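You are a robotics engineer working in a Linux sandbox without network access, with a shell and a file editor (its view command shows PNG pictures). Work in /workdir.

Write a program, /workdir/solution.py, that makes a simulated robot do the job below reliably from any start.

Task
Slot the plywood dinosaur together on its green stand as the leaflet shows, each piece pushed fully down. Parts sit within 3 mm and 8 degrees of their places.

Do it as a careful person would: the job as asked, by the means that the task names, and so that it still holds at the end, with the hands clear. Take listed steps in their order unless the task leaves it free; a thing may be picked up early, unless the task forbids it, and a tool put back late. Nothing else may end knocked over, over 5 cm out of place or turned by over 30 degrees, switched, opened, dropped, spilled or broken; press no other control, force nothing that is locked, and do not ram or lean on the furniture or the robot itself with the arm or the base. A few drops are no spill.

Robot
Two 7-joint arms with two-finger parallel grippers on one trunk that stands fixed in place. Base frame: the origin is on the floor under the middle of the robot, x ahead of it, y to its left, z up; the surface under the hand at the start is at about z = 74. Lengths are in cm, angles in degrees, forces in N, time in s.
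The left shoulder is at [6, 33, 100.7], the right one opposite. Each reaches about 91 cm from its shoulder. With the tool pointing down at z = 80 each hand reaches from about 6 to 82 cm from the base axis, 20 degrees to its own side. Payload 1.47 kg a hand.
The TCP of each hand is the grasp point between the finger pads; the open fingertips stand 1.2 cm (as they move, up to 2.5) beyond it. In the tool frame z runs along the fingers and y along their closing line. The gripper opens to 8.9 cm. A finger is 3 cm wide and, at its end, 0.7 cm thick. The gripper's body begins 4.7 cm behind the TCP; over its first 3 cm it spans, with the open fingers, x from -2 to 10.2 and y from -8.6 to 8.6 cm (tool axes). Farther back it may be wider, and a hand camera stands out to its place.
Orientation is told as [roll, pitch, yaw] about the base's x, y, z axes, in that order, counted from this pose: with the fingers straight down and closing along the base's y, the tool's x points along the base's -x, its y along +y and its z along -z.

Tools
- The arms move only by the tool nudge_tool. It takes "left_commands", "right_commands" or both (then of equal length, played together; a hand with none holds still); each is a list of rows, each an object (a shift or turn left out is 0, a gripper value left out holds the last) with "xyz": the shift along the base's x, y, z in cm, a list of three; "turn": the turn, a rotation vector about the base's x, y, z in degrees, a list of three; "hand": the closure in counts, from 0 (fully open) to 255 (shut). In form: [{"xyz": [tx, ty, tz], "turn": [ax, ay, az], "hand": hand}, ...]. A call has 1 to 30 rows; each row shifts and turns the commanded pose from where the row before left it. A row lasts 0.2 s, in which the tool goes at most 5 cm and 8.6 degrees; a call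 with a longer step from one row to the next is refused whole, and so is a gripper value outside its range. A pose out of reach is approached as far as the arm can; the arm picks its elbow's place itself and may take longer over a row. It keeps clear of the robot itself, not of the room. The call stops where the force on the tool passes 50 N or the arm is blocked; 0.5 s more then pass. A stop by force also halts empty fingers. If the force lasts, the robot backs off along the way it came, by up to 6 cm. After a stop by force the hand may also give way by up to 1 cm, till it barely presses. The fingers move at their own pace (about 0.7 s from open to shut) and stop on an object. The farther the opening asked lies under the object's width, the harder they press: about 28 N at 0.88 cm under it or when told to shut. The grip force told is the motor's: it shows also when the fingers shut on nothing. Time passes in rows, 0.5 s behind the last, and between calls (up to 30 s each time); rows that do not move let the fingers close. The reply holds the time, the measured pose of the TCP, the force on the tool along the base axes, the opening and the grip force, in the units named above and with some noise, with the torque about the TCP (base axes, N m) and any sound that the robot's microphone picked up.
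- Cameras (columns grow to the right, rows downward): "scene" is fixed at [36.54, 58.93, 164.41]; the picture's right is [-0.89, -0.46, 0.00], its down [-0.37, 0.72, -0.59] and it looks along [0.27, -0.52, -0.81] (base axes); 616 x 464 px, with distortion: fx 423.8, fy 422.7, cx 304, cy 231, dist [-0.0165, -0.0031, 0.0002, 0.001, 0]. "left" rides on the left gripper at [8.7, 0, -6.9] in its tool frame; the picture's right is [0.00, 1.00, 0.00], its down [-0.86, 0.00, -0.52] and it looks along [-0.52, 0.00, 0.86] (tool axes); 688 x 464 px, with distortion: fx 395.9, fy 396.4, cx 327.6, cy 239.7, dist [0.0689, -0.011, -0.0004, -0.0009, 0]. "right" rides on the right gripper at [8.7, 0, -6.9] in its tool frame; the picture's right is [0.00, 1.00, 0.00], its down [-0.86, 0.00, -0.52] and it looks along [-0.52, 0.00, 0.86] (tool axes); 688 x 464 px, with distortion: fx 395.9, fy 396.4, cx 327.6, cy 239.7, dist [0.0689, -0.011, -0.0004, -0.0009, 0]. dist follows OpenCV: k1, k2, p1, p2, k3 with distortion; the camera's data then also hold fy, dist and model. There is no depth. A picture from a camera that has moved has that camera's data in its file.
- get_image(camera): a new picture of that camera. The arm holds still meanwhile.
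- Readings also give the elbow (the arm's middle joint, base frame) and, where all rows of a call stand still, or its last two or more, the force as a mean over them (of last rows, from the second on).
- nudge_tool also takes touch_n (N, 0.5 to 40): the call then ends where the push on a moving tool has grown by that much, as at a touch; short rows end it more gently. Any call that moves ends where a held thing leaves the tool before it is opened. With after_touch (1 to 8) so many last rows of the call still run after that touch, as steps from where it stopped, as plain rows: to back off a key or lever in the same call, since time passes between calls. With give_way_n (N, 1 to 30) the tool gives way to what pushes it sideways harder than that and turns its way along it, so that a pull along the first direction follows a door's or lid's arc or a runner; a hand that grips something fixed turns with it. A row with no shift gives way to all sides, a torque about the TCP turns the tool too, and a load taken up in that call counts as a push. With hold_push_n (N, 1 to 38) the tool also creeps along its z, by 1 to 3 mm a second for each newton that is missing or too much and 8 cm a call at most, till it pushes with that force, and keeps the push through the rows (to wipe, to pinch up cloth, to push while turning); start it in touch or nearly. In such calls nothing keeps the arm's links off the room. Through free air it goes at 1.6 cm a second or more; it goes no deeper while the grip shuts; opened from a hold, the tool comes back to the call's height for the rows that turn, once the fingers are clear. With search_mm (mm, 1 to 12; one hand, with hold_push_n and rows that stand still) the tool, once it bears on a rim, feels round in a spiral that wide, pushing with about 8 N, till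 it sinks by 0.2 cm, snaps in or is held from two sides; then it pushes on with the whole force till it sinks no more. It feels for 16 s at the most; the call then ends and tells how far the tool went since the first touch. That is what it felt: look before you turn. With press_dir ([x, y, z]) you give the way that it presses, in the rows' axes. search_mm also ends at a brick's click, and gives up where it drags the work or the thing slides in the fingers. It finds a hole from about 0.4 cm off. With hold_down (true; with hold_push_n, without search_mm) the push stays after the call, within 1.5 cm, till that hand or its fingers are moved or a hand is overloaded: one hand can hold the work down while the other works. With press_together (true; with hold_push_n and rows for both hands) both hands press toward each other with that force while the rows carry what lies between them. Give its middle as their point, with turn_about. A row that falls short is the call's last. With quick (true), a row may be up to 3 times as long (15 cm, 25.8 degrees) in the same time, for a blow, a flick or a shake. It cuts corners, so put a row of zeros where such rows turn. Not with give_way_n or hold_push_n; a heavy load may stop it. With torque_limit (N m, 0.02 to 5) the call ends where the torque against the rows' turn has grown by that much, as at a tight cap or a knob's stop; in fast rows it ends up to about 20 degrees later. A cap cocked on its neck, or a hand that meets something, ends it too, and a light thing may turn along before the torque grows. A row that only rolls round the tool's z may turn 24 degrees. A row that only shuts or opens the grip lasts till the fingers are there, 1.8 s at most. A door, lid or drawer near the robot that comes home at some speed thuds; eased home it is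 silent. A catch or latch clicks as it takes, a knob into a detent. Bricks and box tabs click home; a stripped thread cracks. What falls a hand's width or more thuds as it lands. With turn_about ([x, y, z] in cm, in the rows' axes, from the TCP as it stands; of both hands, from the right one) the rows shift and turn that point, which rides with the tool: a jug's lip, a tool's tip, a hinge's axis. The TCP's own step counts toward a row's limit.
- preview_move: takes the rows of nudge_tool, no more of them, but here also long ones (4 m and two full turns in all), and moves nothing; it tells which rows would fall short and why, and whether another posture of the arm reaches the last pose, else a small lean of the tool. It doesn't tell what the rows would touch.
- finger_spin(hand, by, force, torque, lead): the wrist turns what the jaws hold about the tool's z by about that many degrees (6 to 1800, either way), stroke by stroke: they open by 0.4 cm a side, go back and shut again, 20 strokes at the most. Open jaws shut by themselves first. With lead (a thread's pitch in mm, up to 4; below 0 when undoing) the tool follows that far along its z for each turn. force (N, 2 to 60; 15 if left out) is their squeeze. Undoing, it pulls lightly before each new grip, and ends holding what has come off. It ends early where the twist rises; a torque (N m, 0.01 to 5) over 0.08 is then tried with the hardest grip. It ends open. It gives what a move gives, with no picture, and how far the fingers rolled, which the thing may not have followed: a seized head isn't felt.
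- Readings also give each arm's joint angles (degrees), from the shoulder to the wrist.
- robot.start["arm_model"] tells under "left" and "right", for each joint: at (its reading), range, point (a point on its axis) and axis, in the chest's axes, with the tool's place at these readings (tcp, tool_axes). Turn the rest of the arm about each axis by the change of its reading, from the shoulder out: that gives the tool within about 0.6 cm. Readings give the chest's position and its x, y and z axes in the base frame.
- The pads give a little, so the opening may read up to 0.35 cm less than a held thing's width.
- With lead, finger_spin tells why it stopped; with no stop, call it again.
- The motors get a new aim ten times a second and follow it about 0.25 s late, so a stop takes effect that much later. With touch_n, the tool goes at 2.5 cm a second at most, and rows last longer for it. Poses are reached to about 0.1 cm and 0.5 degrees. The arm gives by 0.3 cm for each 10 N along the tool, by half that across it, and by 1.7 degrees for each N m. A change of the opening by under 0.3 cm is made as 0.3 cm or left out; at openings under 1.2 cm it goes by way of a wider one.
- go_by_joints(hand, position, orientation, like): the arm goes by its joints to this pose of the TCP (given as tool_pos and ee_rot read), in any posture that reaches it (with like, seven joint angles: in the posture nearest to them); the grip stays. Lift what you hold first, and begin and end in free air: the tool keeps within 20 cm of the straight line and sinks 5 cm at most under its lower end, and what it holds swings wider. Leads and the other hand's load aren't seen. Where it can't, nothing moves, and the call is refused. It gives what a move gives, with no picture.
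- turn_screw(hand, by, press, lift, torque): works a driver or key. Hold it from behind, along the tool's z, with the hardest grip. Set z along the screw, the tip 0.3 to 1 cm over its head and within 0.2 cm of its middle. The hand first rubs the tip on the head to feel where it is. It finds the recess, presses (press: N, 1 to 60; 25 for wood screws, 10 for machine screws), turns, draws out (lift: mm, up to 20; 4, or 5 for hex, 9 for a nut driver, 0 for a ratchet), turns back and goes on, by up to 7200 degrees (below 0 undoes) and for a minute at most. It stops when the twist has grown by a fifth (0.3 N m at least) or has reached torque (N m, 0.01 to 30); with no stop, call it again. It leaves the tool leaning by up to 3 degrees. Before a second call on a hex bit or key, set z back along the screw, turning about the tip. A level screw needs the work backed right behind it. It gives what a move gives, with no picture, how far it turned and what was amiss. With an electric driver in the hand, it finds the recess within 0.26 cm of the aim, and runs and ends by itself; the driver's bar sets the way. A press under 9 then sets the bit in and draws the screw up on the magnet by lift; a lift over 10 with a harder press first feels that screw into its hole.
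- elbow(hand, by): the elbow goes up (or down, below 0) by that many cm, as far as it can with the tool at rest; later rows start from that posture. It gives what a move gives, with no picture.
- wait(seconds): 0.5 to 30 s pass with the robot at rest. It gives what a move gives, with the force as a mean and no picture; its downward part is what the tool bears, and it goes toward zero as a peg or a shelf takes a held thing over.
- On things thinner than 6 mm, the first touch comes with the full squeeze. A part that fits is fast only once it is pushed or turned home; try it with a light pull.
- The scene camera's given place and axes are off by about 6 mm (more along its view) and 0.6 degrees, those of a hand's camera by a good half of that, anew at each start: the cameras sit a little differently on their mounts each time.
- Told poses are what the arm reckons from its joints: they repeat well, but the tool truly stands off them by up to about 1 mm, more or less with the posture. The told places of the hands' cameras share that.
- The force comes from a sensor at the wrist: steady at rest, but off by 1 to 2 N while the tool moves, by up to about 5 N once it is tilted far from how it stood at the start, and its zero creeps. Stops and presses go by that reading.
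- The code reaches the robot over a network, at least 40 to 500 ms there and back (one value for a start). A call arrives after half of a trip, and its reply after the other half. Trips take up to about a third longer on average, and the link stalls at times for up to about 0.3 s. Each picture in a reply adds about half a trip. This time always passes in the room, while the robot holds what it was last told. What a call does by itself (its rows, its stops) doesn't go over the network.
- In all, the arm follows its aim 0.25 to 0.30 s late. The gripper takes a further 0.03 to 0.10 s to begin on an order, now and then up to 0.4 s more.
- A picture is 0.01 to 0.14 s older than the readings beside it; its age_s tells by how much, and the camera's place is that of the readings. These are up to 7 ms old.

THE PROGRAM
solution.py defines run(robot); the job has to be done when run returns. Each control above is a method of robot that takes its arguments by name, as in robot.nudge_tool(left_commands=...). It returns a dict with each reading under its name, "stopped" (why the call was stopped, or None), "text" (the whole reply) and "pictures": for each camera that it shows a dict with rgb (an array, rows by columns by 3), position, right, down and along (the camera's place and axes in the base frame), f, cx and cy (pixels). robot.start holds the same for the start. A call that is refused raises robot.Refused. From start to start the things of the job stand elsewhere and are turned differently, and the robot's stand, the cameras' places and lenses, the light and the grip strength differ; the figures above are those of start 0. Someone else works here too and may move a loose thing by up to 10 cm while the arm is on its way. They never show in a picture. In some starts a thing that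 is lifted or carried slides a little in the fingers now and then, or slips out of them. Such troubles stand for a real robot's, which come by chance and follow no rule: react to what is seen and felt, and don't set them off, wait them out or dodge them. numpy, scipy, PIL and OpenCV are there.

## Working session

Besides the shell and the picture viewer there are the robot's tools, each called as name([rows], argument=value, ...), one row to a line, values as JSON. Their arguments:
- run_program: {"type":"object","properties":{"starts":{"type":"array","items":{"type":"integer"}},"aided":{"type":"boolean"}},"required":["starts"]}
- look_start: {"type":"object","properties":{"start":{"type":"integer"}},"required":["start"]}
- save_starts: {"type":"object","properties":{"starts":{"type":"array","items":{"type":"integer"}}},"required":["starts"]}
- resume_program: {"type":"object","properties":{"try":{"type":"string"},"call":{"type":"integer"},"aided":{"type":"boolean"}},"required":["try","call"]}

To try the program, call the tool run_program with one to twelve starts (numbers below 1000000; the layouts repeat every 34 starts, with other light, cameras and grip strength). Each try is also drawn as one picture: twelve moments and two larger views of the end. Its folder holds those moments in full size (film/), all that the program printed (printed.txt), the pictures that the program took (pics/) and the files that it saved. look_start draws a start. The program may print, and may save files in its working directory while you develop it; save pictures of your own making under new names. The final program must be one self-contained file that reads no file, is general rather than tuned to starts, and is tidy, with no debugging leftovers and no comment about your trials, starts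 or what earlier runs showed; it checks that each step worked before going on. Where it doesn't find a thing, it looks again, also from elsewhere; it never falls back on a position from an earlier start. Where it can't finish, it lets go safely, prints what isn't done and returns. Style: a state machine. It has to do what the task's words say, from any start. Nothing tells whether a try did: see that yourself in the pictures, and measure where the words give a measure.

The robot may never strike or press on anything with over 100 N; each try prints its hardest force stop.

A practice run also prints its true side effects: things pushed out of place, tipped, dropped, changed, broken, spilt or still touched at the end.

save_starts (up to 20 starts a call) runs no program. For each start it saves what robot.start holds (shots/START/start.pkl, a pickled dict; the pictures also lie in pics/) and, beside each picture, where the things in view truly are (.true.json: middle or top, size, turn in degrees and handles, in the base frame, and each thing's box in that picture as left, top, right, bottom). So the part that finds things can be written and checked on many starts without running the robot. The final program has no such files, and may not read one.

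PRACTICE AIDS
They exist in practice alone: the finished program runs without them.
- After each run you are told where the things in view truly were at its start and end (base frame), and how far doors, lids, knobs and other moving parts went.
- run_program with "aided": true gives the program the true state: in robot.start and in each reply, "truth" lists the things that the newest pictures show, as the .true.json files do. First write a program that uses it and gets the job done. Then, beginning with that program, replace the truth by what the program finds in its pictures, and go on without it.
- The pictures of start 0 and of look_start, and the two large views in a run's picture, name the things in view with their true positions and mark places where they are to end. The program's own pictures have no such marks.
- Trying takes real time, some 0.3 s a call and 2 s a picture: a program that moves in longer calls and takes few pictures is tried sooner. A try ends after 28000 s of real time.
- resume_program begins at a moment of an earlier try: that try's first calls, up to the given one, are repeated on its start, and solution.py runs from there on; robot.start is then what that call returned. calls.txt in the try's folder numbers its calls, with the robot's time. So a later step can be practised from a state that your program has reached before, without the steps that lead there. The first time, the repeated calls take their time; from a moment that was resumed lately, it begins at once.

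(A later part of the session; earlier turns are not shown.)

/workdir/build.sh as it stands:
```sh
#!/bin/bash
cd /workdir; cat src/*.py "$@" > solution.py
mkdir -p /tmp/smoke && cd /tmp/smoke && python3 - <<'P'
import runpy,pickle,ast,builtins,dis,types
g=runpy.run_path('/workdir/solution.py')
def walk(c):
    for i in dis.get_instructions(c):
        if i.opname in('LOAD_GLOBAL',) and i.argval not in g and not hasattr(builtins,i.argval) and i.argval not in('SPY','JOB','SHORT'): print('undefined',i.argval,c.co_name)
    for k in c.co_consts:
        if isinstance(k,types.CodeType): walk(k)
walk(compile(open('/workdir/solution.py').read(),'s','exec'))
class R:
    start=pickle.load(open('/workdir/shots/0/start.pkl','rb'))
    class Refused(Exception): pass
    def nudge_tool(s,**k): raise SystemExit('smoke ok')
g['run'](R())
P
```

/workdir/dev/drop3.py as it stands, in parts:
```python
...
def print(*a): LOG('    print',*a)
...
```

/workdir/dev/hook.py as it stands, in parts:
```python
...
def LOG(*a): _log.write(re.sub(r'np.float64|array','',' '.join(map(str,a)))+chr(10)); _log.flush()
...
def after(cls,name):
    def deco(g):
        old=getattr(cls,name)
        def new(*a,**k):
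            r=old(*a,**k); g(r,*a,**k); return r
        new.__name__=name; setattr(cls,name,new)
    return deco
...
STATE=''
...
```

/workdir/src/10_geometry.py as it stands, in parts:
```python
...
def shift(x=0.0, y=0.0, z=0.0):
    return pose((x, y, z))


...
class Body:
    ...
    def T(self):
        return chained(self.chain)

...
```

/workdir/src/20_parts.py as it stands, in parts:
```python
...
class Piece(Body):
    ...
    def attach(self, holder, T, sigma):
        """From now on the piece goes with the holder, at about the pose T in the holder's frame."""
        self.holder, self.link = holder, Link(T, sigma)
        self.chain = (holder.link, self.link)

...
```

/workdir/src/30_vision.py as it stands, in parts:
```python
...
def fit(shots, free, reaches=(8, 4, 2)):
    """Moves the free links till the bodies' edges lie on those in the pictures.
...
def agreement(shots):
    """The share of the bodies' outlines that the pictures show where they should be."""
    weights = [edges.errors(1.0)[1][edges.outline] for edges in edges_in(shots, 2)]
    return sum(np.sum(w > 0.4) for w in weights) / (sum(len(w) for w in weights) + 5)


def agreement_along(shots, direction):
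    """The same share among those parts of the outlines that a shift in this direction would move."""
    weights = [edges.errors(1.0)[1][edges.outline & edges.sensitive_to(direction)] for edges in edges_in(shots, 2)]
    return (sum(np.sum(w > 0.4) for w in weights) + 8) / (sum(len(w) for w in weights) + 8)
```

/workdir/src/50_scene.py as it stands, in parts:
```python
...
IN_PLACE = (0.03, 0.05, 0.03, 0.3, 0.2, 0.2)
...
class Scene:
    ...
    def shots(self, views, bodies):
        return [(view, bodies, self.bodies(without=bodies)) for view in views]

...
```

```bash
cd /workdir && cat > dev/proud.py <<'E'
@after(Scene,'forget_missing')
def _(r,sc,views,ps):
    for p in ps:
        if p.holder is sc.stand:
            old=p.link,p.chain; T=p.link.T; out=[]
            for d in (0,.35,1.4):
                p.attach(sc.stand,shift(z=-d)@T,IN_PLACE); sh=sc.shots(views,[p]); fit(sh,[p.link],(3,2))
                a,b=agreement(sh),agreement_along(sh,np.array([0,0,1.]))
                p.attach(sc.stand,shift(z=-d)@T,(.03,.5,.03,.3,.2,.2)); fit(sh,[p.link],(8,5,3,2))
                out+=[a,b,p.link.T[2,3]-p.goal[2,3]]
            p.link,p.chain=old
            LOG('    PROUD',STATE,p.name.split()[0],np.array(out))
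E
./build.sh dev/hook.py dev/proud.py; grep -n "class Link" -A32 src/10_geometry.py
```

```text
180:class Link:
181-    """One pose in a chain of poses. A fit may change it by about sigma (three cm, three degrees)."""
182-
183-    def __init__(self, T, sigma=(0,) * 6):
184-        self.reset(T, sigma)
185-
186-    def reset(self, T, sigma):
187-        self.base = self.T = T
188-        self.sigma = np.array(sigma, float) * ((1,) * 3 + (math.radians(1),) * 3)
189-        self.change = np.zeros(6)
190-
191-    def step(self, step):
192-        self.change = self.change + step
193-        by = self.change * self.sigma
194-        self.T = self.base @ pose(by[:3], rot_matrix(by[3:]))
195-
196-
197-def chained(chain):
198-    T = np.eye(4)
199-    for link in chain:
200-        T = T @ link.T
201-    return T
202-
203-
204-class Body:
205-    """A shape at the end of a chain of links."""
206-
207-    def __init__(self, shape, *chain):
208-        self.shape, self.chain = shape, chain
209-
210-    @property
211-    def T(self):
212-        return chained(self.chain)smoke ok
```

run_program(starts=[434,436,437,439,442,443,444,445])

```text
start 434: the program ran to its end; ended at 888 s after 449 calls; force stops 0; side effects: none; picture: runs/033_start434/film.png
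truly, at the start (base frame, cm): dinosaur stand middle [62.0, 20.5, 75.3], turned -99.0 degrees; dinosaur backbone middle [47.0, 19.9, 78.8], turned -90.0 degrees; front legs piece middle [61.5, 53.6, 82.1], turned -110.0 degrees; hind legs piece middle [65.8, -9.8, 82.2], turned -72.0 degrees; dinosaur rib middle [59.1, 47.1, 79.6], turned -110.0 degrees; dinosaur rib middle [62.7, 56.9, 80.3], turned -110.0 degrees; dinosaur rib middle [67.9, -16.4, 80.7], turned -72.0 degrees; dinosaur rib middle [63.6, -3.1, 80.5], turned -72.0 degrees; dinosaur rib middle [60.3, 50.4, 80.0], turned -110.0 degrees; dinosaur rib middle [69.0, -19.8, 79.1], turned -72.0 degrees; dinosaur rib middle [65.1, 63.5, 78.6], turned -110.0 degrees; dinosaur rib middle [64.7, -6.4, 78.1], turned -72.0 degrees; neck frill middle [66.8, -13.1, 79.0], turned -72.0 degrees; horns piece middle [63.9, 60.2, 78.8], turned -110.0 degrees; grooved batten middle [47.0, 19.7, 75.1], turned -90.0 degrees; slotted parts block middle [62.1, 55.3, 75.1], turned -110.0 degrees
truly, at the end (base frame, cm): dinosaur stand middle [62.0, 20.5, 75.3], turned -99.0 degrees; dinosaur backbone middle [62.0, 20.7, 87.2], turned -99.0 degrees; front legs piece middle [62.9, 27.0, 82.1], turned -99.0 degrees; hind legs piece middle [60.8, 13.2, 82.2], turned -99.0 degrees; dinosaur rib middle [63.4, 29.8, 86.9], turned -99.0 degrees; dinosaur rib middle [62.5, 24.3, 87.7], turned -99.0 degrees; dinosaur rib middle [62.1, 21.5, 87.8], turned 82.0 degrees; dinosaur rib middle [61.7, 18.8, 87.8], turned -99.0 degrees; dinosaur rib middle [61.3, 16.0, 88.1], turned -99.0 degrees; dinosaur rib middle [60.4, 10.5, 87.1], turned -99.0 degrees; dinosaur rib middle [60.0, 7.7, 86.1], turned -99.0 degrees; dinosaur rib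 middle [59.6, 4.9, 85.2], turned -99.0 degrees; neck frill middle [63.8, 32.6, 88.6], turned -98.0 degrees; horns piece middle [64.2, 35.4, 88.0], turned -99.0 degrees; slotted parts block middle [62.1, 55.3, 75.1], turned -110.0 degrees
All pieces are mounted.

start 436: the program ran to its end; ended at 722 s after 419 calls; force stops 0; side effects: none; picture: runs/033_start436/film.png
truly, at the start (base frame, cm): dinosaur stand middle [55.8, 26.0, 75.3], turned -81.0 degrees; dinosaur backbone middle [37.3, 36.2, 78.8], turned -89.0 degrees; front legs piece middle [53.2, 56.3, 82.1], turned -119.0 degrees; hind legs piece middle [54.2, -4.0, 82.2], turned -84.0 degrees; dinosaur rib middle [49.8, 50.2, 79.6], turned -119.0 degrees; dinosaur rib middle [54.9, 59.4, 80.3], turned -119.0 degrees; dinosaur rib middle [54.9, -11.0, 80.7], turned -84.0 degrees; dinosaur rib middle [53.4, 2.9, 80.5], turned -84.0 degrees; dinosaur rib middle [51.5, 53.3, 80.0], turned -119.0 degrees; dinosaur rib middle [55.3, -14.5, 79.1], turned -84.0 degrees; dinosaur rib middle [58.2, 65.5, 78.6], turned -119.0 degrees; dinosaur rib middle [53.8, -0.5, 78.1], turned -84.0 degrees; neck frill middle [54.5, -7.5, 79.0], turned -84.0 degrees; horns piece middle [56.5, 62.5, 78.8], turned -119.0 degrees; slotted parts block middle [54.4, -5.8, 75.1], turned -84.0 degrees; grooved batten middle [37.3, 36.1, 75.1], turned -89.0 degrees
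truly, at the end (base frame, cm): dinosaur stand middle [55.8, 26.0, 75.3], turned -81.0 degrees; dinosaur backbone middle [55.8, 26.1, 87.2], turned -82.0 degrees; front legs piece middle [54.9, 32.5, 82.1], turned -81.0 degrees; hind legs piece middle [56.9, 18.6, 82.2], turned -81.0 degrees; dinosaur rib middle [54.5, 35.3, 86.9], turned -81.0 degrees; dinosaur rib middle [55.3, 29.7, 87.7], turned -82.0 degrees; dinosaur rib middle [55.7, 27.0, 87.8], turned -82.0 degrees; dinosaur rib middle [56.1, 24.2, 87.8], turned -82.0 degrees; dinosaur rib middle [56.5, 21.4, 88.1], turned -82.0 degrees; dinosaur rib middle [57.3, 15.9, 87.1], turned -82.0 degrees; dinosaur rib middle [57.7, 13.1, 86.1], turned -82.0 degrees; dinosaur rib middle [58.1, 10.3, 85.2], turned -82.0 degrees; neck frill middle [54.1, 38.0, 88.6], turned -81.0 degrees; horns piece middle [53.6, 40.8, 88.0], turned -82.0 degrees; slotted parts block middle [54.0, 57.9, 75.1], turned -119.0 degrees; grooved batten middle [37.3, 36.1, 75.1], turned -89.0 degrees
All pieces are mounted.

start 437: the program ran to its end; ended at 694 s after 452 calls; force stops 0; side effects: none; picture: runs/033_start437/film.png
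truly, at the start (base frame, cm): dinosaur stand middle [65.8, 30.1, 75.3], turned -98.0 degrees; dinosaur backbone middle [44.8, 26.8, 78.8], turned -93.0 degrees; front legs piece middle [64.8, 63.6, 82.1], turned -99.0 degrees; hind legs piece middle [65.6, 0.8, 82.2], turned -78.0 degrees; dinosaur rib middle [63.6, 56.7, 79.6], turned -99.0 degrees; dinosaur rib middle [65.4, 67.0, 80.3], turned -99.0 degrees; dinosaur rib middle [67.0, -6.0, 80.7], turned -78.0 degrees; dinosaur rib middle [64.2, 7.7, 80.5], turned -78.0 degrees; dinosaur rib middle [64.2, 60.1, 80.0], turned -99.0 degrees; dinosaur rib middle [67.7, -9.5, 79.1], turned -78.0 degrees; dinosaur rib middle [66.5, 73.9, 78.6], turned -99.0 degrees; dinosaur rib middle [64.9, 4.3, 78.1], turned -78.0 degrees; neck frill middle [66.3, -2.6, 79.0], turned -78.0 degrees; horns piece middle [65.9, 70.5, 78.8], turned -99.0 degrees; grooved batten middle [44.8, 26.6, 75.1], turned -93.0 degrees; slotted parts block middle [66.0, -0.9, 75.1], turned -78.0 degrees
truly, at the end (base frame, cm): dinosaur stand middle [65.8, 30.1, 75.3], turned -98.0 degrees; dinosaur backbone middle [65.9, 30.3, 87.2], turned -98.0 degrees; front legs piece middle [66.7, 36.7, 82.1], turned -98.0 degrees; hind legs piece middle [64.9, 22.8, 82.2], turned -98.0 degrees; dinosaur rib middle [67.1, 39.5, 86.9], turned -98.0 degrees; dinosaur rib middle [66.4, 33.9, 87.7], turned -98.0 degrees; dinosaur rib middle [66.0, 31.1, 87.8], turned -98.0 degrees; dinosaur rib middle [65.6, 28.4, 87.8], turned -98.0 degrees; dinosaur rib middle [65.2, 25.6, 88.1], turned -97.0 degrees; dinosaur rib middle [64.5, 20.1, 87.1], turned -98.0 degrees; dinosaur rib middle [64.1, 17.3, 86.1], turned -98.0 degrees; dinosaur rib middle [63.7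, 14.5, 85.2], turned -98.0 degrees; neck frill middle [67.5, 42.2, 88.6], turned -98.0 degrees; horns piece middle [67.9, 45.0, 88.0], turned -98.0 degrees; slotted parts block middle [65.1, 65.3, 75.1], turned -99.0 degrees
All pieces are mounted.

start 439: the program ran to its end; ended at 1236 s after 597 calls; force stops 0; side effects: none; picture: runs/033_start439/film.png
truly, at the start (base frame, cm): dinosaur stand middle [72.4, 31.5, 75.3], turned -87.0 degrees; dinosaur backbone middle [51.1, 22.8, 78.8], turned -88.0 degrees; front legs piece middle [66.0, 61.3, 82.1], turned -85.0 degrees; hind legs piece middle [68.8, -1.3, 82.2], turned -82.0 degrees; dinosaur rib middle [66.6, 54.4, 79.6], turned -85.0 degrees; dinosaur rib middle [65.7, 64.8, 80.3], turned -85.0 degrees; dinosaur rib middle [69.8, -8.2, 80.7], turned -82.0 degrees; dinosaur rib middle [67.9, 5.6, 80.5], turned -82.0 degrees; dinosaur rib middle [66.3, 57.8, 80.0], turned -85.0 degrees; dinosaur rib middle [70.2, -11.7, 79.1], turned -82.0 degrees; dinosaur rib middle [65.1, 71.8, 78.6], turned -85.0 degrees; dinosaur rib middle [68.4, 2.2, 78.1], turned -82.0 degrees; neck frill middle [69.3, -4.8, 79.0], turned -82.0 degrees; horns piece middle [65.3, 68.3, 78.8], turned -85.0 degrees; grooved batten middle [51.1, 22.7, 75.1], turned -88.0 degrees; slotted parts block middle [69.1, -3.0, 75.1], turned -82.0 degrees
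truly, at the end (base frame, cm): dinosaur stand middle [72.4, 31.5, 75.3], turned -87.0 degrees; dinosaur backbone middle [72.4, 31.6, 87.2], turned -88.0 degrees; front legs piece middle [72.1, 38.0, 82.1], turned -87.0 degrees; hind legs piece middle [72.7, 24.1, 82.2], turned -87.0 degrees; dinosaur rib middle [72.0, 40.9, 86.9], turned -88.0 degrees; dinosaur rib middle [72.2, 35.3, 87.7], turned -88.0 degrees; dinosaur rib middle [72.3, 32.5, 87.8], turned -87.0 degrees; dinosaur rib middle [72.5, 29.7, 87.8], turned -87.0 degrees; dinosaur rib middle [72.6, 26.9, 88.1], turned -88.0 degrees; dinosaur rib middle [72.8, 21.3, 87.1], turned 92.0 degrees; dinosaur rib middle [73.0, 18.5, 86.1], turned -88.0 degrees; dinosaur rib middle [73.1, 15.7, 85.2], turned -87.0 degrees; neck frill middle [71.9, 43.7, 88.6], turned -87.0 degrees; horns piece middle [71.7, 46.5, 88.0], turned 92.0 degrees; slotted parts block middle [65.9, 63.1, 75.1], turned -85.0 degrees
Setback: the piece slipped out of the left hand.
All pieces are mounted.

start 442: the program ran to its end; ended at 661 s after 416 calls; force stops 0; side effects: none; picture: runs/033_start442/film.png
truly, at the start (base frame, cm): dinosaur stand middle [60.6, 9.5, 75.3], turned -74.0 degrees; dinosaur backbone middle [40.7, 18.1, 78.8], turned -85.0 degrees; front legs piece middle [63.0, 38.9, 82.1], turned -103.0 degrees; hind legs piece middle [63.4, -22.6, 82.2], turned -70.0 degrees; dinosaur rib middle [61.4, 32.1, 79.6], turned -103.0 degrees; dinosaur rib middle [63.8, 42.3, 80.3], turned -103.0 degrees; dinosaur rib middle [65.8, -29.2, 80.7], turned -70.0 degrees; dinosaur rib middle [61.0, -16.0, 80.5], turned -70.0 degrees; dinosaur rib middle [62.2, 35.5, 80.0], turned -103.0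 degrees; dinosaur rib middle [67.0, -32.5, 79.1], turned -70.0 degrees; dinosaur rib middle [65.4, 49.1, 78.6], turned -103.0 degrees; dinosaur rib middle [62.2, -19.3, 78.1], turned -70.0 degrees; neck frill middle [64.6, -25.9, 79.0], turned -70.0 degrees; horns piece middle [64.5, 45.7, 78.8], turned -103.0 degrees; grooved batten middle [40.7, 18.0, 75.1], turned -85.0 degrees; slotted parts block middle [64.0, -24.3, 75.1], turned -70.0 degrees
truly, at the end (base frame, cm): dinosaur stand middle [60.6, 9.5, 75.3], turned -74.0 degrees; dinosaur backbone middle [60.5, 9.7, 87.2], turned -74.0 degrees; front legs piece middle [58.8, 15.9, 82.1], turned -74.0 degrees; hind legs piece middle [62.6, 2.4, 82.2], turned -74.0 degrees; dinosaur rib middle [58.0, 18.6, 86.9], turned -74.0 degrees; dinosaur rib middle [59.6, 13.2, 87.7], turned -75.0 degrees; dinosaur rib middle [60.3, 10.5, 87.8], turned -74.0 degrees; dinosaur rib middle [61.1, 7.8, 87.8], turned -74.0 degrees; dinosaur rib middle [61.8, 5.1, 88.1], turned -74.0 degrees; dinosaur rib middle [63.4, -0.3, 87.1], turned -74.0 degrees; dinosaur rib middle [64.1, -3.0, 86.1], turned -74.0 degrees; dinosaur rib middle [64.9, -5.7, 85.2], turned -74.0 degrees; neck frill middle [57.3, 21.3, 88.6], turned -74.0 degrees; horns piece middle [56.5, 24.0, 88.0], turned -74.0 degrees; slotted parts block middle [63.4, 40.6, 75.1], turned -103.0 degrees
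All pieces are mounted.

start 443: the program ran to its end; ended at 684 s after 420 calls; force stops 0; side effects: none; picture: runs/033_start443/film.png
truly, at the start (base frame, cm): dinosaur stand middle [64.2, 30.4, 75.3], turned -100.0 degrees; dinosaur backbone middle [45.6, 43.0, 78.8], turned -83.0 degrees; front legs piece middle [66.5, 61.9, 82.1], turned -74.0 degrees; hind legs piece middle [67.1, -1.6, 82.2], turned -100.0 degrees; dinosaur rib middle [68.4, 55.2, 79.6], turned -74.0 degrees; dinosaur rib middle [65.5, 65.3, 80.3], turned -74.0 degrees; dinosaur rib middle [65.8, -8.5, 80.7], turned -100.0 degrees; dinosaur rib middle [68.3, 5.3, 80.5], turned -100.0 degrees; dinosaur rib middle [67.4, 58.6, 80.0], turned -74.0 degrees; dinosaur rib middle [65.2, -11.9, 79.1], turned -100.0 degrees; dinosaur rib middle [63.6, 72.0, 78.6], turned -74.0 degrees; dinosaur rib middle [67.7, 1.8, 78.1], turned -100.0 degrees; neck frill middle [66.4, -5.0, 79.0], turned -100.0 degrees; horns piece middle [64.5, 68.6, 78.8], turned -74.0 degrees; grooved batten middle [45.6, 42.8, 75.1], turned -83.0 degrees; slotted parts block middle [66.8, -3.3, 75.1], turned -100.0 degrees
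truly, at the end (base frame, cm): dinosaur stand middle [64.2, 30.4, 75.3], turned -100.0 degrees; dinosaur backbone middle [64.3, 30.5, 87.2], turned -100.0 degrees; front legs piece middle [65.4, 36.9, 82.1], turned -100.0 degrees; hind legs piece middle [63.0, 23.1, 82.2], turned -100.0 degrees; dinosaur rib middle [65.9, 39.6, 86.9], turned -100.0 degrees; dinosaur rib middle [64.9, 34.1, 87.7], turned -100.0 degrees; dinosaur rib middle [64.4, 31.3, 87.8], turned -100.0 degrees; dinosaur rib middle [63.9, 28.6, 87.8], turned -100.0 degrees; dinosaur rib middle [63.4, 25.8, 88.1], turned -100.0 degrees; dinosaur rib middle [62.5, 20.3, 87.1], turned -100.0 degrees; dinosaur rib middle [62.0, 17.6, 86.1], turned -100.0 degrees; dinosaur rib middle [61.4, 14.8, 85.2], turned -100.0 degrees; neck frill middle [66.4, 42.4, 88.6], turned -100.0 degrees; horns piece middle [66.9, 45.1, 88.0], turned -100.0 degrees; slotted parts block middle [66.0, 63.6, 75.1], turned -74.0 degrees; grooved batten middle [45.6, 42.8, 75.1], turned -82.0 degrees
All pieces are mounted.

start 444: the program ran to its end; ended at 828 s after 506 calls; force stops 0; side effects: none; picture: runs/033_start444/film.png
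truly, at the start (base frame, cm): dinosaur stand middle [57.1, 14.5, 75.3], turned -75.0 degrees; dinosaur backbone middle [35.2, 11.8, 78.8], turned -90.0 degrees; front legs piece middle [59.1, 47.5, 82.1], turned -67.0 degrees; hind legs piece middle [60.8, -15.9, 82.2], turned -89.0 degrees; dinosaur rib middle [61.8, 41.1, 79.6], turned -67.0 degrees; dinosaur rib middle [57.7, 50.8, 80.3], turned -67.0 degrees; dinosaur rib middle [60.9, -22.9, 80.7], turned -89.0 degrees; dinosaur rib middle [60.6, -8.9, 80.5], turned -89.0 degrees; dinosaur rib middle [60.5, 44.3, 80.0], turned -67.0 degrees; dinosaur rib middle [61.0, -26.4, 79.1], turned -89.0 degrees; dinosaur rib middle [55.0, 57.2, 78.6], turned -67.0 degrees; dinosaur rib middle [60.7, -12.4, 78.1], turned -89.0 degrees; neck frill middle [60.9, -19.4, 79.0], turned -89.0 degrees; horns piece middle [56.3, 54.0, 78.8], turned -67.0 degrees; grooved batten middle [35.2, 11.6, 75.1], turned -90.0 degrees; slotted parts block middle [60.8, -17.6, 75.1], turned -89.0 degrees
truly, at the end (base frame, cm): dinosaur stand middle [57.1, 14.5, 75.3], turned -75.0 degrees; dinosaur backbone middle [57.0, 14.6, 87.2], turned -76.0 degrees; front legs piece middle [55.4, 20.9, 82.1], turned -76.0 degrees; hind legs piece middle [58.9, 7.3, 82.2], turned -75.0 degrees; dinosaur rib middle [54.8, 23.6, 86.9], turned -76.0 degrees; dinosaur rib middle [56.1, 18.2, 87.7], turned -76.0 degrees; dinosaur rib middle [56.8, 15.5, 87.8], turned -76.0 degrees; dinosaur rib middle [57.5, 12.8, 87.8], turned -76.0 degrees; dinosaur rib middle [58.2, 10.0, 88.1], turned -76.0 degrees; dinosaur rib middle [59.6, 4.6, 87.1], turned -76.0 degrees; dinosaur rib middle [60.2, 1.9, 86.1], turned -76.0 degrees; dinosaur rib middle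 [60.9, -0.8, 85.2], turned 104.0 degrees; neck frill middle [54.1, 26.3, 88.6], turned -76.0 degrees; horns piece middle [53.4, 29.1, 88.0], turned -76.0 degrees; slotted parts block middle [58.4, 49.2, 75.1], turned -67.0 degrees
Setback: the piece slipped out of the right hand.
All pieces are mounted.

start 445: the program ran to its end; ended at 700 s after 417 calls; force stops 0; side effects: none; picture: runs/033_start445/film.png
truly, at the start (base frame, cm): dinosaur stand middle [72.8, 30.7, 75.3], turned -107.0 degrees; dinosaur backbone middle [52.0, 21.7, 78.8], turned -80.0 degrees; front legs piece middle [70.6, 60.4, 82.1], turned -82.0 degrees; hind legs piece middle [69.7, 1.2, 82.2], turned -94.0 degrees; dinosaur rib middle [71.6, 53.5, 79.6], turned -82.0 degrees; dinosaur rib middle [70.1, 63.9, 80.3], turned -82.0 degrees; dinosaur rib middle [69.2, -5.8, 80.7], turned -94.0 degrees; dinosaur rib middle [70.1, 8.2, 80.5], turned -94.0 degrees; dinosaur rib middle [71.1, 56.9, 80.0], turned -82.0 degrees; dinosaur rib middle [69.0, -9.3, 79.1], turned -94.0 degrees; dinosaur rib middle [69.1, 70.8, 78.6], turned -82.0 degrees; dinosaur rib middle [69.9, 4.7, 78.1], turned -94.0 degrees; neck frill middle [69.4, -2.3, 79.0], turned -94.0 degrees; horns piece middle [69.5, 67.3, 78.8], turned -82.0 degrees; grooved batten middle [52.0, 21.5, 75.1], turned -80.0 degrees; slotted parts block middle [69.5, -0.6, 75.1], turned -94.0 degrees
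truly, at the end (base frame, cm): dinosaur stand middle [72.8, 30.7, 75.3], turned -107.0 degrees; dinosaur backbone middle [72.8, 30.8, 87.2], turned -107.0 degrees; front legs piece middle [74.7, 37.0, 82.1], turned -107.0 degrees; hind legs piece middle [70.6, 23.6, 82.2], turned -107.0 degrees; dinosaur rib middle [75.6, 39.7, 86.9], turned -107.0 degrees; dinosaur rib middle [73.9, 34.3, 87.7], turned -107.0 degrees; dinosaur rib middle [73.1, 31.6, 87.8], turned -107.0 degrees; dinosaur rib middle [72.3, 29.0, 87.8], turned -107.0 degrees; dinosaur rib middle [71.4, 26.3, 88.1], turned -107.0 degrees; dinosaur rib middle [69.8, 20.9, 87.1], turned -107.0 degrees; dinosaur rib middle [69.0, 18.2, 86.1], turned -107.0 degrees; dinosaur rib middle [68.2, 15.5, 85.2], turned -107.0 degrees; neck frill middle [76.4, 42.3, 88.6], turned -107.0 degrees; horns piece middle [77.2, 45.0, 88.0], turned -107.0 degrees; slotted parts block middle [70.4, 62.1, 75.1], turned -82.0 degrees
All pieces are mounted.
```

```bash
cd /workdir && python3 dev/sum.py 033 | grep -v "pink rib.*\[-0" ; cat > dev/proudstat.py <<'E'
import glob,re,sys,numpy as np,collections
np.set_printoptions(precision=2,suppress=True,linewidth=200)
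T=collections.defaultdict(list)
for d in glob.glob(f'runs/{sys.argv[1]}*'):
    for l in open(d+'/log.txt'):
        if 'PROUD' in l:
            w=l.split(); T[w[1],w[2]].append([float(x) for x in l[l.index('[')+1:l.index(']')].split()])
for k,v in sorted(T.items(),key=lambda kv:kv[0][0]):
    v=np.array(v); print(f'{k[0]:8}{k[1]:9} true min a,b',v[:,:2].min(0),'z',v[:,2].min().round(2),v[:,2].max().round(2),'| .35 max',v[:,3:5].max(0),'z',v[:,5].min().round(2),'| 1.4 max',v[:,6:8].max(0),'z',v[:,8].min().round(2))
E
python3 dev/proudstat.py 033
```

```text
== runs/033_start434
  404 insert | INSERT horns left stand cost [-0.29]
   end 449 report frill left stand cost
== runs/033_start436
  83 align | slid hind legs 2.2 err 0
  201 insert | INSERT teal rib left stand [1.42 1.38 0.04]
   end 419 report frill left stand cost
== runs/033_start437
  177 insert | INSERT orange rib left stand [ 1.37 1.32 -0.03]
  237 insert | INSERT teal rib left stand [1.35 1.34 0.01]
   end 452 report frill left stand cost
== runs/033_start439
  100 insert | INSERT hind legs left stand [2.25 0.69 0.69 0.74 0.62 0.66 0.68 0.68]
  115 align | slid hind legs 0.7 err 0
  408 carry | TROUBLE the piece slipped out of the left hand
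  478 search | found horns table [64. 50. 76.] tilt 0 err 111.2
  491 gather | took l w4.5 at [-0.2 5.1] dir [-0.1 -0.3 0.9] lean 28
   end 597 report frill left stand cost
== runs/033_start442
   end 416 report frill right stand cost
== runs/033_start443
  94 insert | INSERT hind legs left stand [1.63 1.62 0.11]
  121 align | slid backbone 2.1 err 0
  126 insert | INSERT backbone left stand cost [ 1.55 1.53 1.44 1.58 -0.01]
  214 insert | INSERT teal rib left stand [1.41 1.38 1.31 0.01]
  240 align | slid green rib 1.6 err 0
   end 420 report frill left stand cost
== runs/033_start444
  143 align | slid orange rib 0.6 err 0
  269 carry | TROUBLE the piece slipped out of the right hand
  317 search | found pink rib table [ 60. -13. 77.] tilt 0 err 98.0
  328 gather | took r w4.4 at [-0. 1.7] dir [-0. 0. -1.] lean 0
  485 align | slid frill 1.4 err 0
   end 506 report frill left stand cost
== runs/033_start445
  117 carry | refit ['121_left'] stand 0.45 [-0.01 0.07 0.06 -0. -0. -0. ]
   end 417 report frill left stand cost
inspect front     true min a,b [0.64 0.96] z 0.02 0.06 | .35 max [0.83 1.  ] z 0.02 | 1.4 max [0.65 1.  ] z 0.02
inspect hind      true min a,b [0.52 0.82] z 0.0 0.03 | .35 max [0.69 1.  ] z -0.0 | 1.4 max [0.53 0.73] z -0.01
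inspect backbone  true min a,b [0.75 0.63] z -0.03 0.05 | .35 max [0.9  0.97] z -0.04 | 1.4 max [0.76 0.8 ] z -0.05
inspect orange    true min a,b [0.8  0.89] z -0.01 -0.0 | .35 max [0.86 1.  ] z -0.01 | 1.4 max [0.51 0.47] z -0.01
inspect red       true min a,b [0.75 0.83] z -0.06 -0.02 | .35 max [0.84 1.  ] z -0.06 | 1.4 max [0.36 0.6 ] z -0.06
inspect teal      true min a,b [0.9  0.95] z -0.02 0.03 | .35 max [0.97 1.  ] z -0.02 | 1.4 max [0.72 0.48] z -0.03
inspect green     true min a,b [0.82 0.94] z -0.02 -0.0 | .35 max [0.96 1.  ] z -0.02 | 1.4 max [0.81 0.39] z -0.02
inspect yellow    true min a,b [0.84 0.94] z -0.04 -0.03 | .35 max [0.97 1.  ] z -0.04 | 1.4 max [0.58 0.53] z -0.04
inspect pink      true min a,b [0.8 1. ] z -0.02 0.01 | .35 max [0.94 1.  ] z -0.02 | 1.4 max [0.78 1.  ] z -0.04
inspect purple    true min a,b [0.71 0.79] z -0.03 0.03 | .35 max [0.89 1.  ] z -0.03 | 1.4 max [0.76 1.  ] z -0.03
inspect blue      true min a,b [0.64 0.75] z -0.03 0.02 | .35 max [0.76 1.  ] z -0.03 | 1.4 max [0.53 0.56] z -0.04
inspect horns     true min a,b [0.82 0.94] z -0.09 -0.02 | .35 max [0.94 1.  ] z -0.1 | 1.4 max [0.78 0.83] z -0.11
inspect frill     true min a,b [0.73 0.87] z 0.0 0.05 | .35 max [0.84 1.  ] z -0.0 | 1.4 max [0.38 0.46] z -0.0
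release front     true min a,b [0.88 0.93] z 0.0 0.04 | .35 max [0.98 1.  ] z 0.0 | 1.4 max [0.7  0.25] z -0.0
release hind      true min a,b [0.78 0.92] z 0.01 0.07 | .35 max [0.97 0.97] z 0.01 | 1.4 max [0.68 0.23] z 0.01
release backbone  true min a,b [0.92 0.9 ] z -0.06 0.02 | .35 max [0.97 1.  ] z -0.07 | 1.4 max [0.57 0.56] z -0.07
release orange    true min a,b [0.94 0.89] z -0.02 0.02 | .35 max [0.97 1.  ] z -0.02 | 1.4 max [0.55 0.42] z -0.02
release red       true min a,b [0.91 0.91] z -0.07 -0.02 | .35 max [0.94 0.92] z -0.08 | 1.4 max [0.77 0.62] z -0.08
release teal      true min a,b [0.91 0.91] z -0.02 0.02 | .35 max [0.96 1.  ] z -0.02 | 1.4 max [0.69 0.54] z -0.02
release green     true min a,b [0.89 0.78] z -0.02 0.0 | .35 max [0.95 1.  ] z -0.03 | 1.4 max [0.64 0.44] z -0.03
release yellow    true min a,b [0.94 0.94] z -0.06 -0.02 | .35 max [0.96 1.  ] z -0.06 | 1.4 max [0.7  0.39] z -0.06
release pink      true min a,b [0.9  0.92] z -0.04 0.03 | .35 max [0.91 0.92] z -0.04 | 1.4 max [0.54 0.85] z -0.05
release purple    true min a,b [0.86 0.86] z -0.03 0.03 | .35 max [0.92 0.88] z -0.04 | 1.4 max [0.6  0.92] z -0.04
release blue      true min a,b [0.87 0.87] z -0.02 0.01 | .35 max [0.94 1.  ] z -0.02 | 1.4 max [0.72 0.65] z -0.03
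release horns     true min a,b [0.89 0.93] z -0.05 0.01 | .35 max [0.93 0.89] z -0.05 | 1.4 max [0.72 0.73] z -0.06
release frill     true min a,b [0.87 0.89] z 0.01 0.05 | .35 max [0.95 1.  ] z 0.01 | 1.4 max [0.56 0.39] z 0.0
take_stockfront     true min a,b [0.77 0.95] z 0.01 0.04 | .35 max [0.89 0.99] z 0.01 | 1.4 max [0.64 0.54] z 0.01
take_stockhind      true min a,b [0.71 0.95] z 0.02 0.05 | .35 max [0.81 0.94] z 0.02 | 1.4 max [0.53 0.31] z 0.02
take_stockbackbone  true min a,b [0.9  0.82] z -0.02 0.0 | .35 max [0.94 0.96] z -0.02 | 1.4 max [0.56 0.23] z -0.02
take_stockorange    true min a,b [0.91 0.91] z -0.01 0.0 | .35 max [0.91 0.99] z -0.01 | 1.4 max [0.42 0.31] z -0.01
take_stockred       true min a,b [0.86 0.91] z -0.05 -0.03 | .35 max [0.93 1.  ] z -0.05 | 1.4 max [0.32 0.37] z -0.05
take_stockteal      true min a,b [0.96 0.98] z -0.0 0.02 | .35 max [0.97 0.99] z -0.0 | 1.4 max [0.45 0.35] z -0.0
take_stockgreen     true min a,b [0.93 0.95] z -0.02 -0.01 | .35 max [0.94 0.98] z -0.02 | 1.4 max [0.41 0.26] z -0.02
take_stockyellow    true min a,b [0.92 0.91] z -0.05 -0.03 | .35 max [0.95 0.94] z -0.05 | 1.4 max [0.43 0.34] z -0.05
take_stockpink      true min a,b [0.98 1.  ] z 0.01 0.01 | .35 max [0.98 1.  ] z 0.01 | 1.4 max [0.37 0.23] z 0.01
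take_stockpurple    true min a,b [0.92 0.96] z 0.01 0.01 | .35 max [0.92 0.96] z 0.01 | 1.4 max [0.47 0.31] z 0.01
take_stockblue      true min a,b [0.86 0.97] z -0.01 -0.01 | .35 max [0.86 0.97] z -0.01 | 1.4 max [0.49 0.36] z -0.01
```

```bash
cd /workdir && cat dev/stats.py; python3 dev/stats.py 03; grep -h "refit \[" runs/03[023]*/log.txt -H | awk '{for(i=1;i<=NF;i++) if($i ~ /^(stand|block|batten)$/){ if($(i+1)<0.62 && $1 !~ /030_start431/) print $1,$3,$4,$i,$(i+1)}}' | head -20
```

```text
import sys,re,glob,numpy as np
D={}
for f in sum([glob.glob(f'runs/{a}*/log.txt') for a in sys.argv[1:]],[]):
    for l in open(f):
        if l.startswith('['): st=l.split()[-1]
        m=re.match(r"\s+refit \[.*?\] (\w+) ([\d.]+)",l)
        if m: D.setdefault((st,m[1]),[]).append(float(m[2]))
        m=re.match(r"\s+held \[\(([\d.]+)\), \(([\d.]+)",l)
        if m: D.setdefault(('held','own'),[]).append(float(m[1])); D.setdefault(('held','other'),[]).append(float(m[2]))
        m=re.match(r"\s+seen \[(.*?)\]",l)
        if m: D.setdefault((st,'seen'),[]).extend(map(float,m[1].split()))
for k,v in D.items(): print(k,len(v),np.percentile(v,[0,1,5,50]).round(2))
('take_stock', 'seen') 346 [0.57 0.7  0.8  0.92]
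('pick', 'block') 258 [0.79 0.81 0.87 0.95]
('carry', 'stand') 273 [0.24 0.35 0.78 0.9 ]
('align', 'stand') 586 [0.29 0.78 0.85 0.91]
('held', 'own') 311 [0.61 0.7  0.76 0.87]
('held', 'other') 311 [0.77 0.81 0.85 0.93]
('release', 'stand') 265 [0.74 0.84 0.86 0.92]
('release', 'seen') 283 [0.78 0.83 0.88 0.94]
('carry', 'block') 11 [0.48 0.52 0.67 0.95]
('align', 'block') 20 [0.87 0.87 0.87 0.94]
('release', 'block') 10 [0.86 0.86 0.86 0.92]
('pick', 'batten') 29 [0.79 0.8  0.81 0.94]
('inspect', 'stand') 20 [0.81 0.81 0.81 0.84]
('inspect', 'seen') 260 [0.51 0.6  0.64 0.85]
('carry', 'batten') 8 [0.93 0.93 0.93 0.93]
('align', 'batten') 16 [0.91 0.91 0.91 0.98]
('release', 'batten') 8 [0.87 0.88 0.9  0.98]
runs/033_start445/log.txt: ['121_left'] stand stand 0.45
```

View /workdir/runs/033_start445/ov_121_left.jpg

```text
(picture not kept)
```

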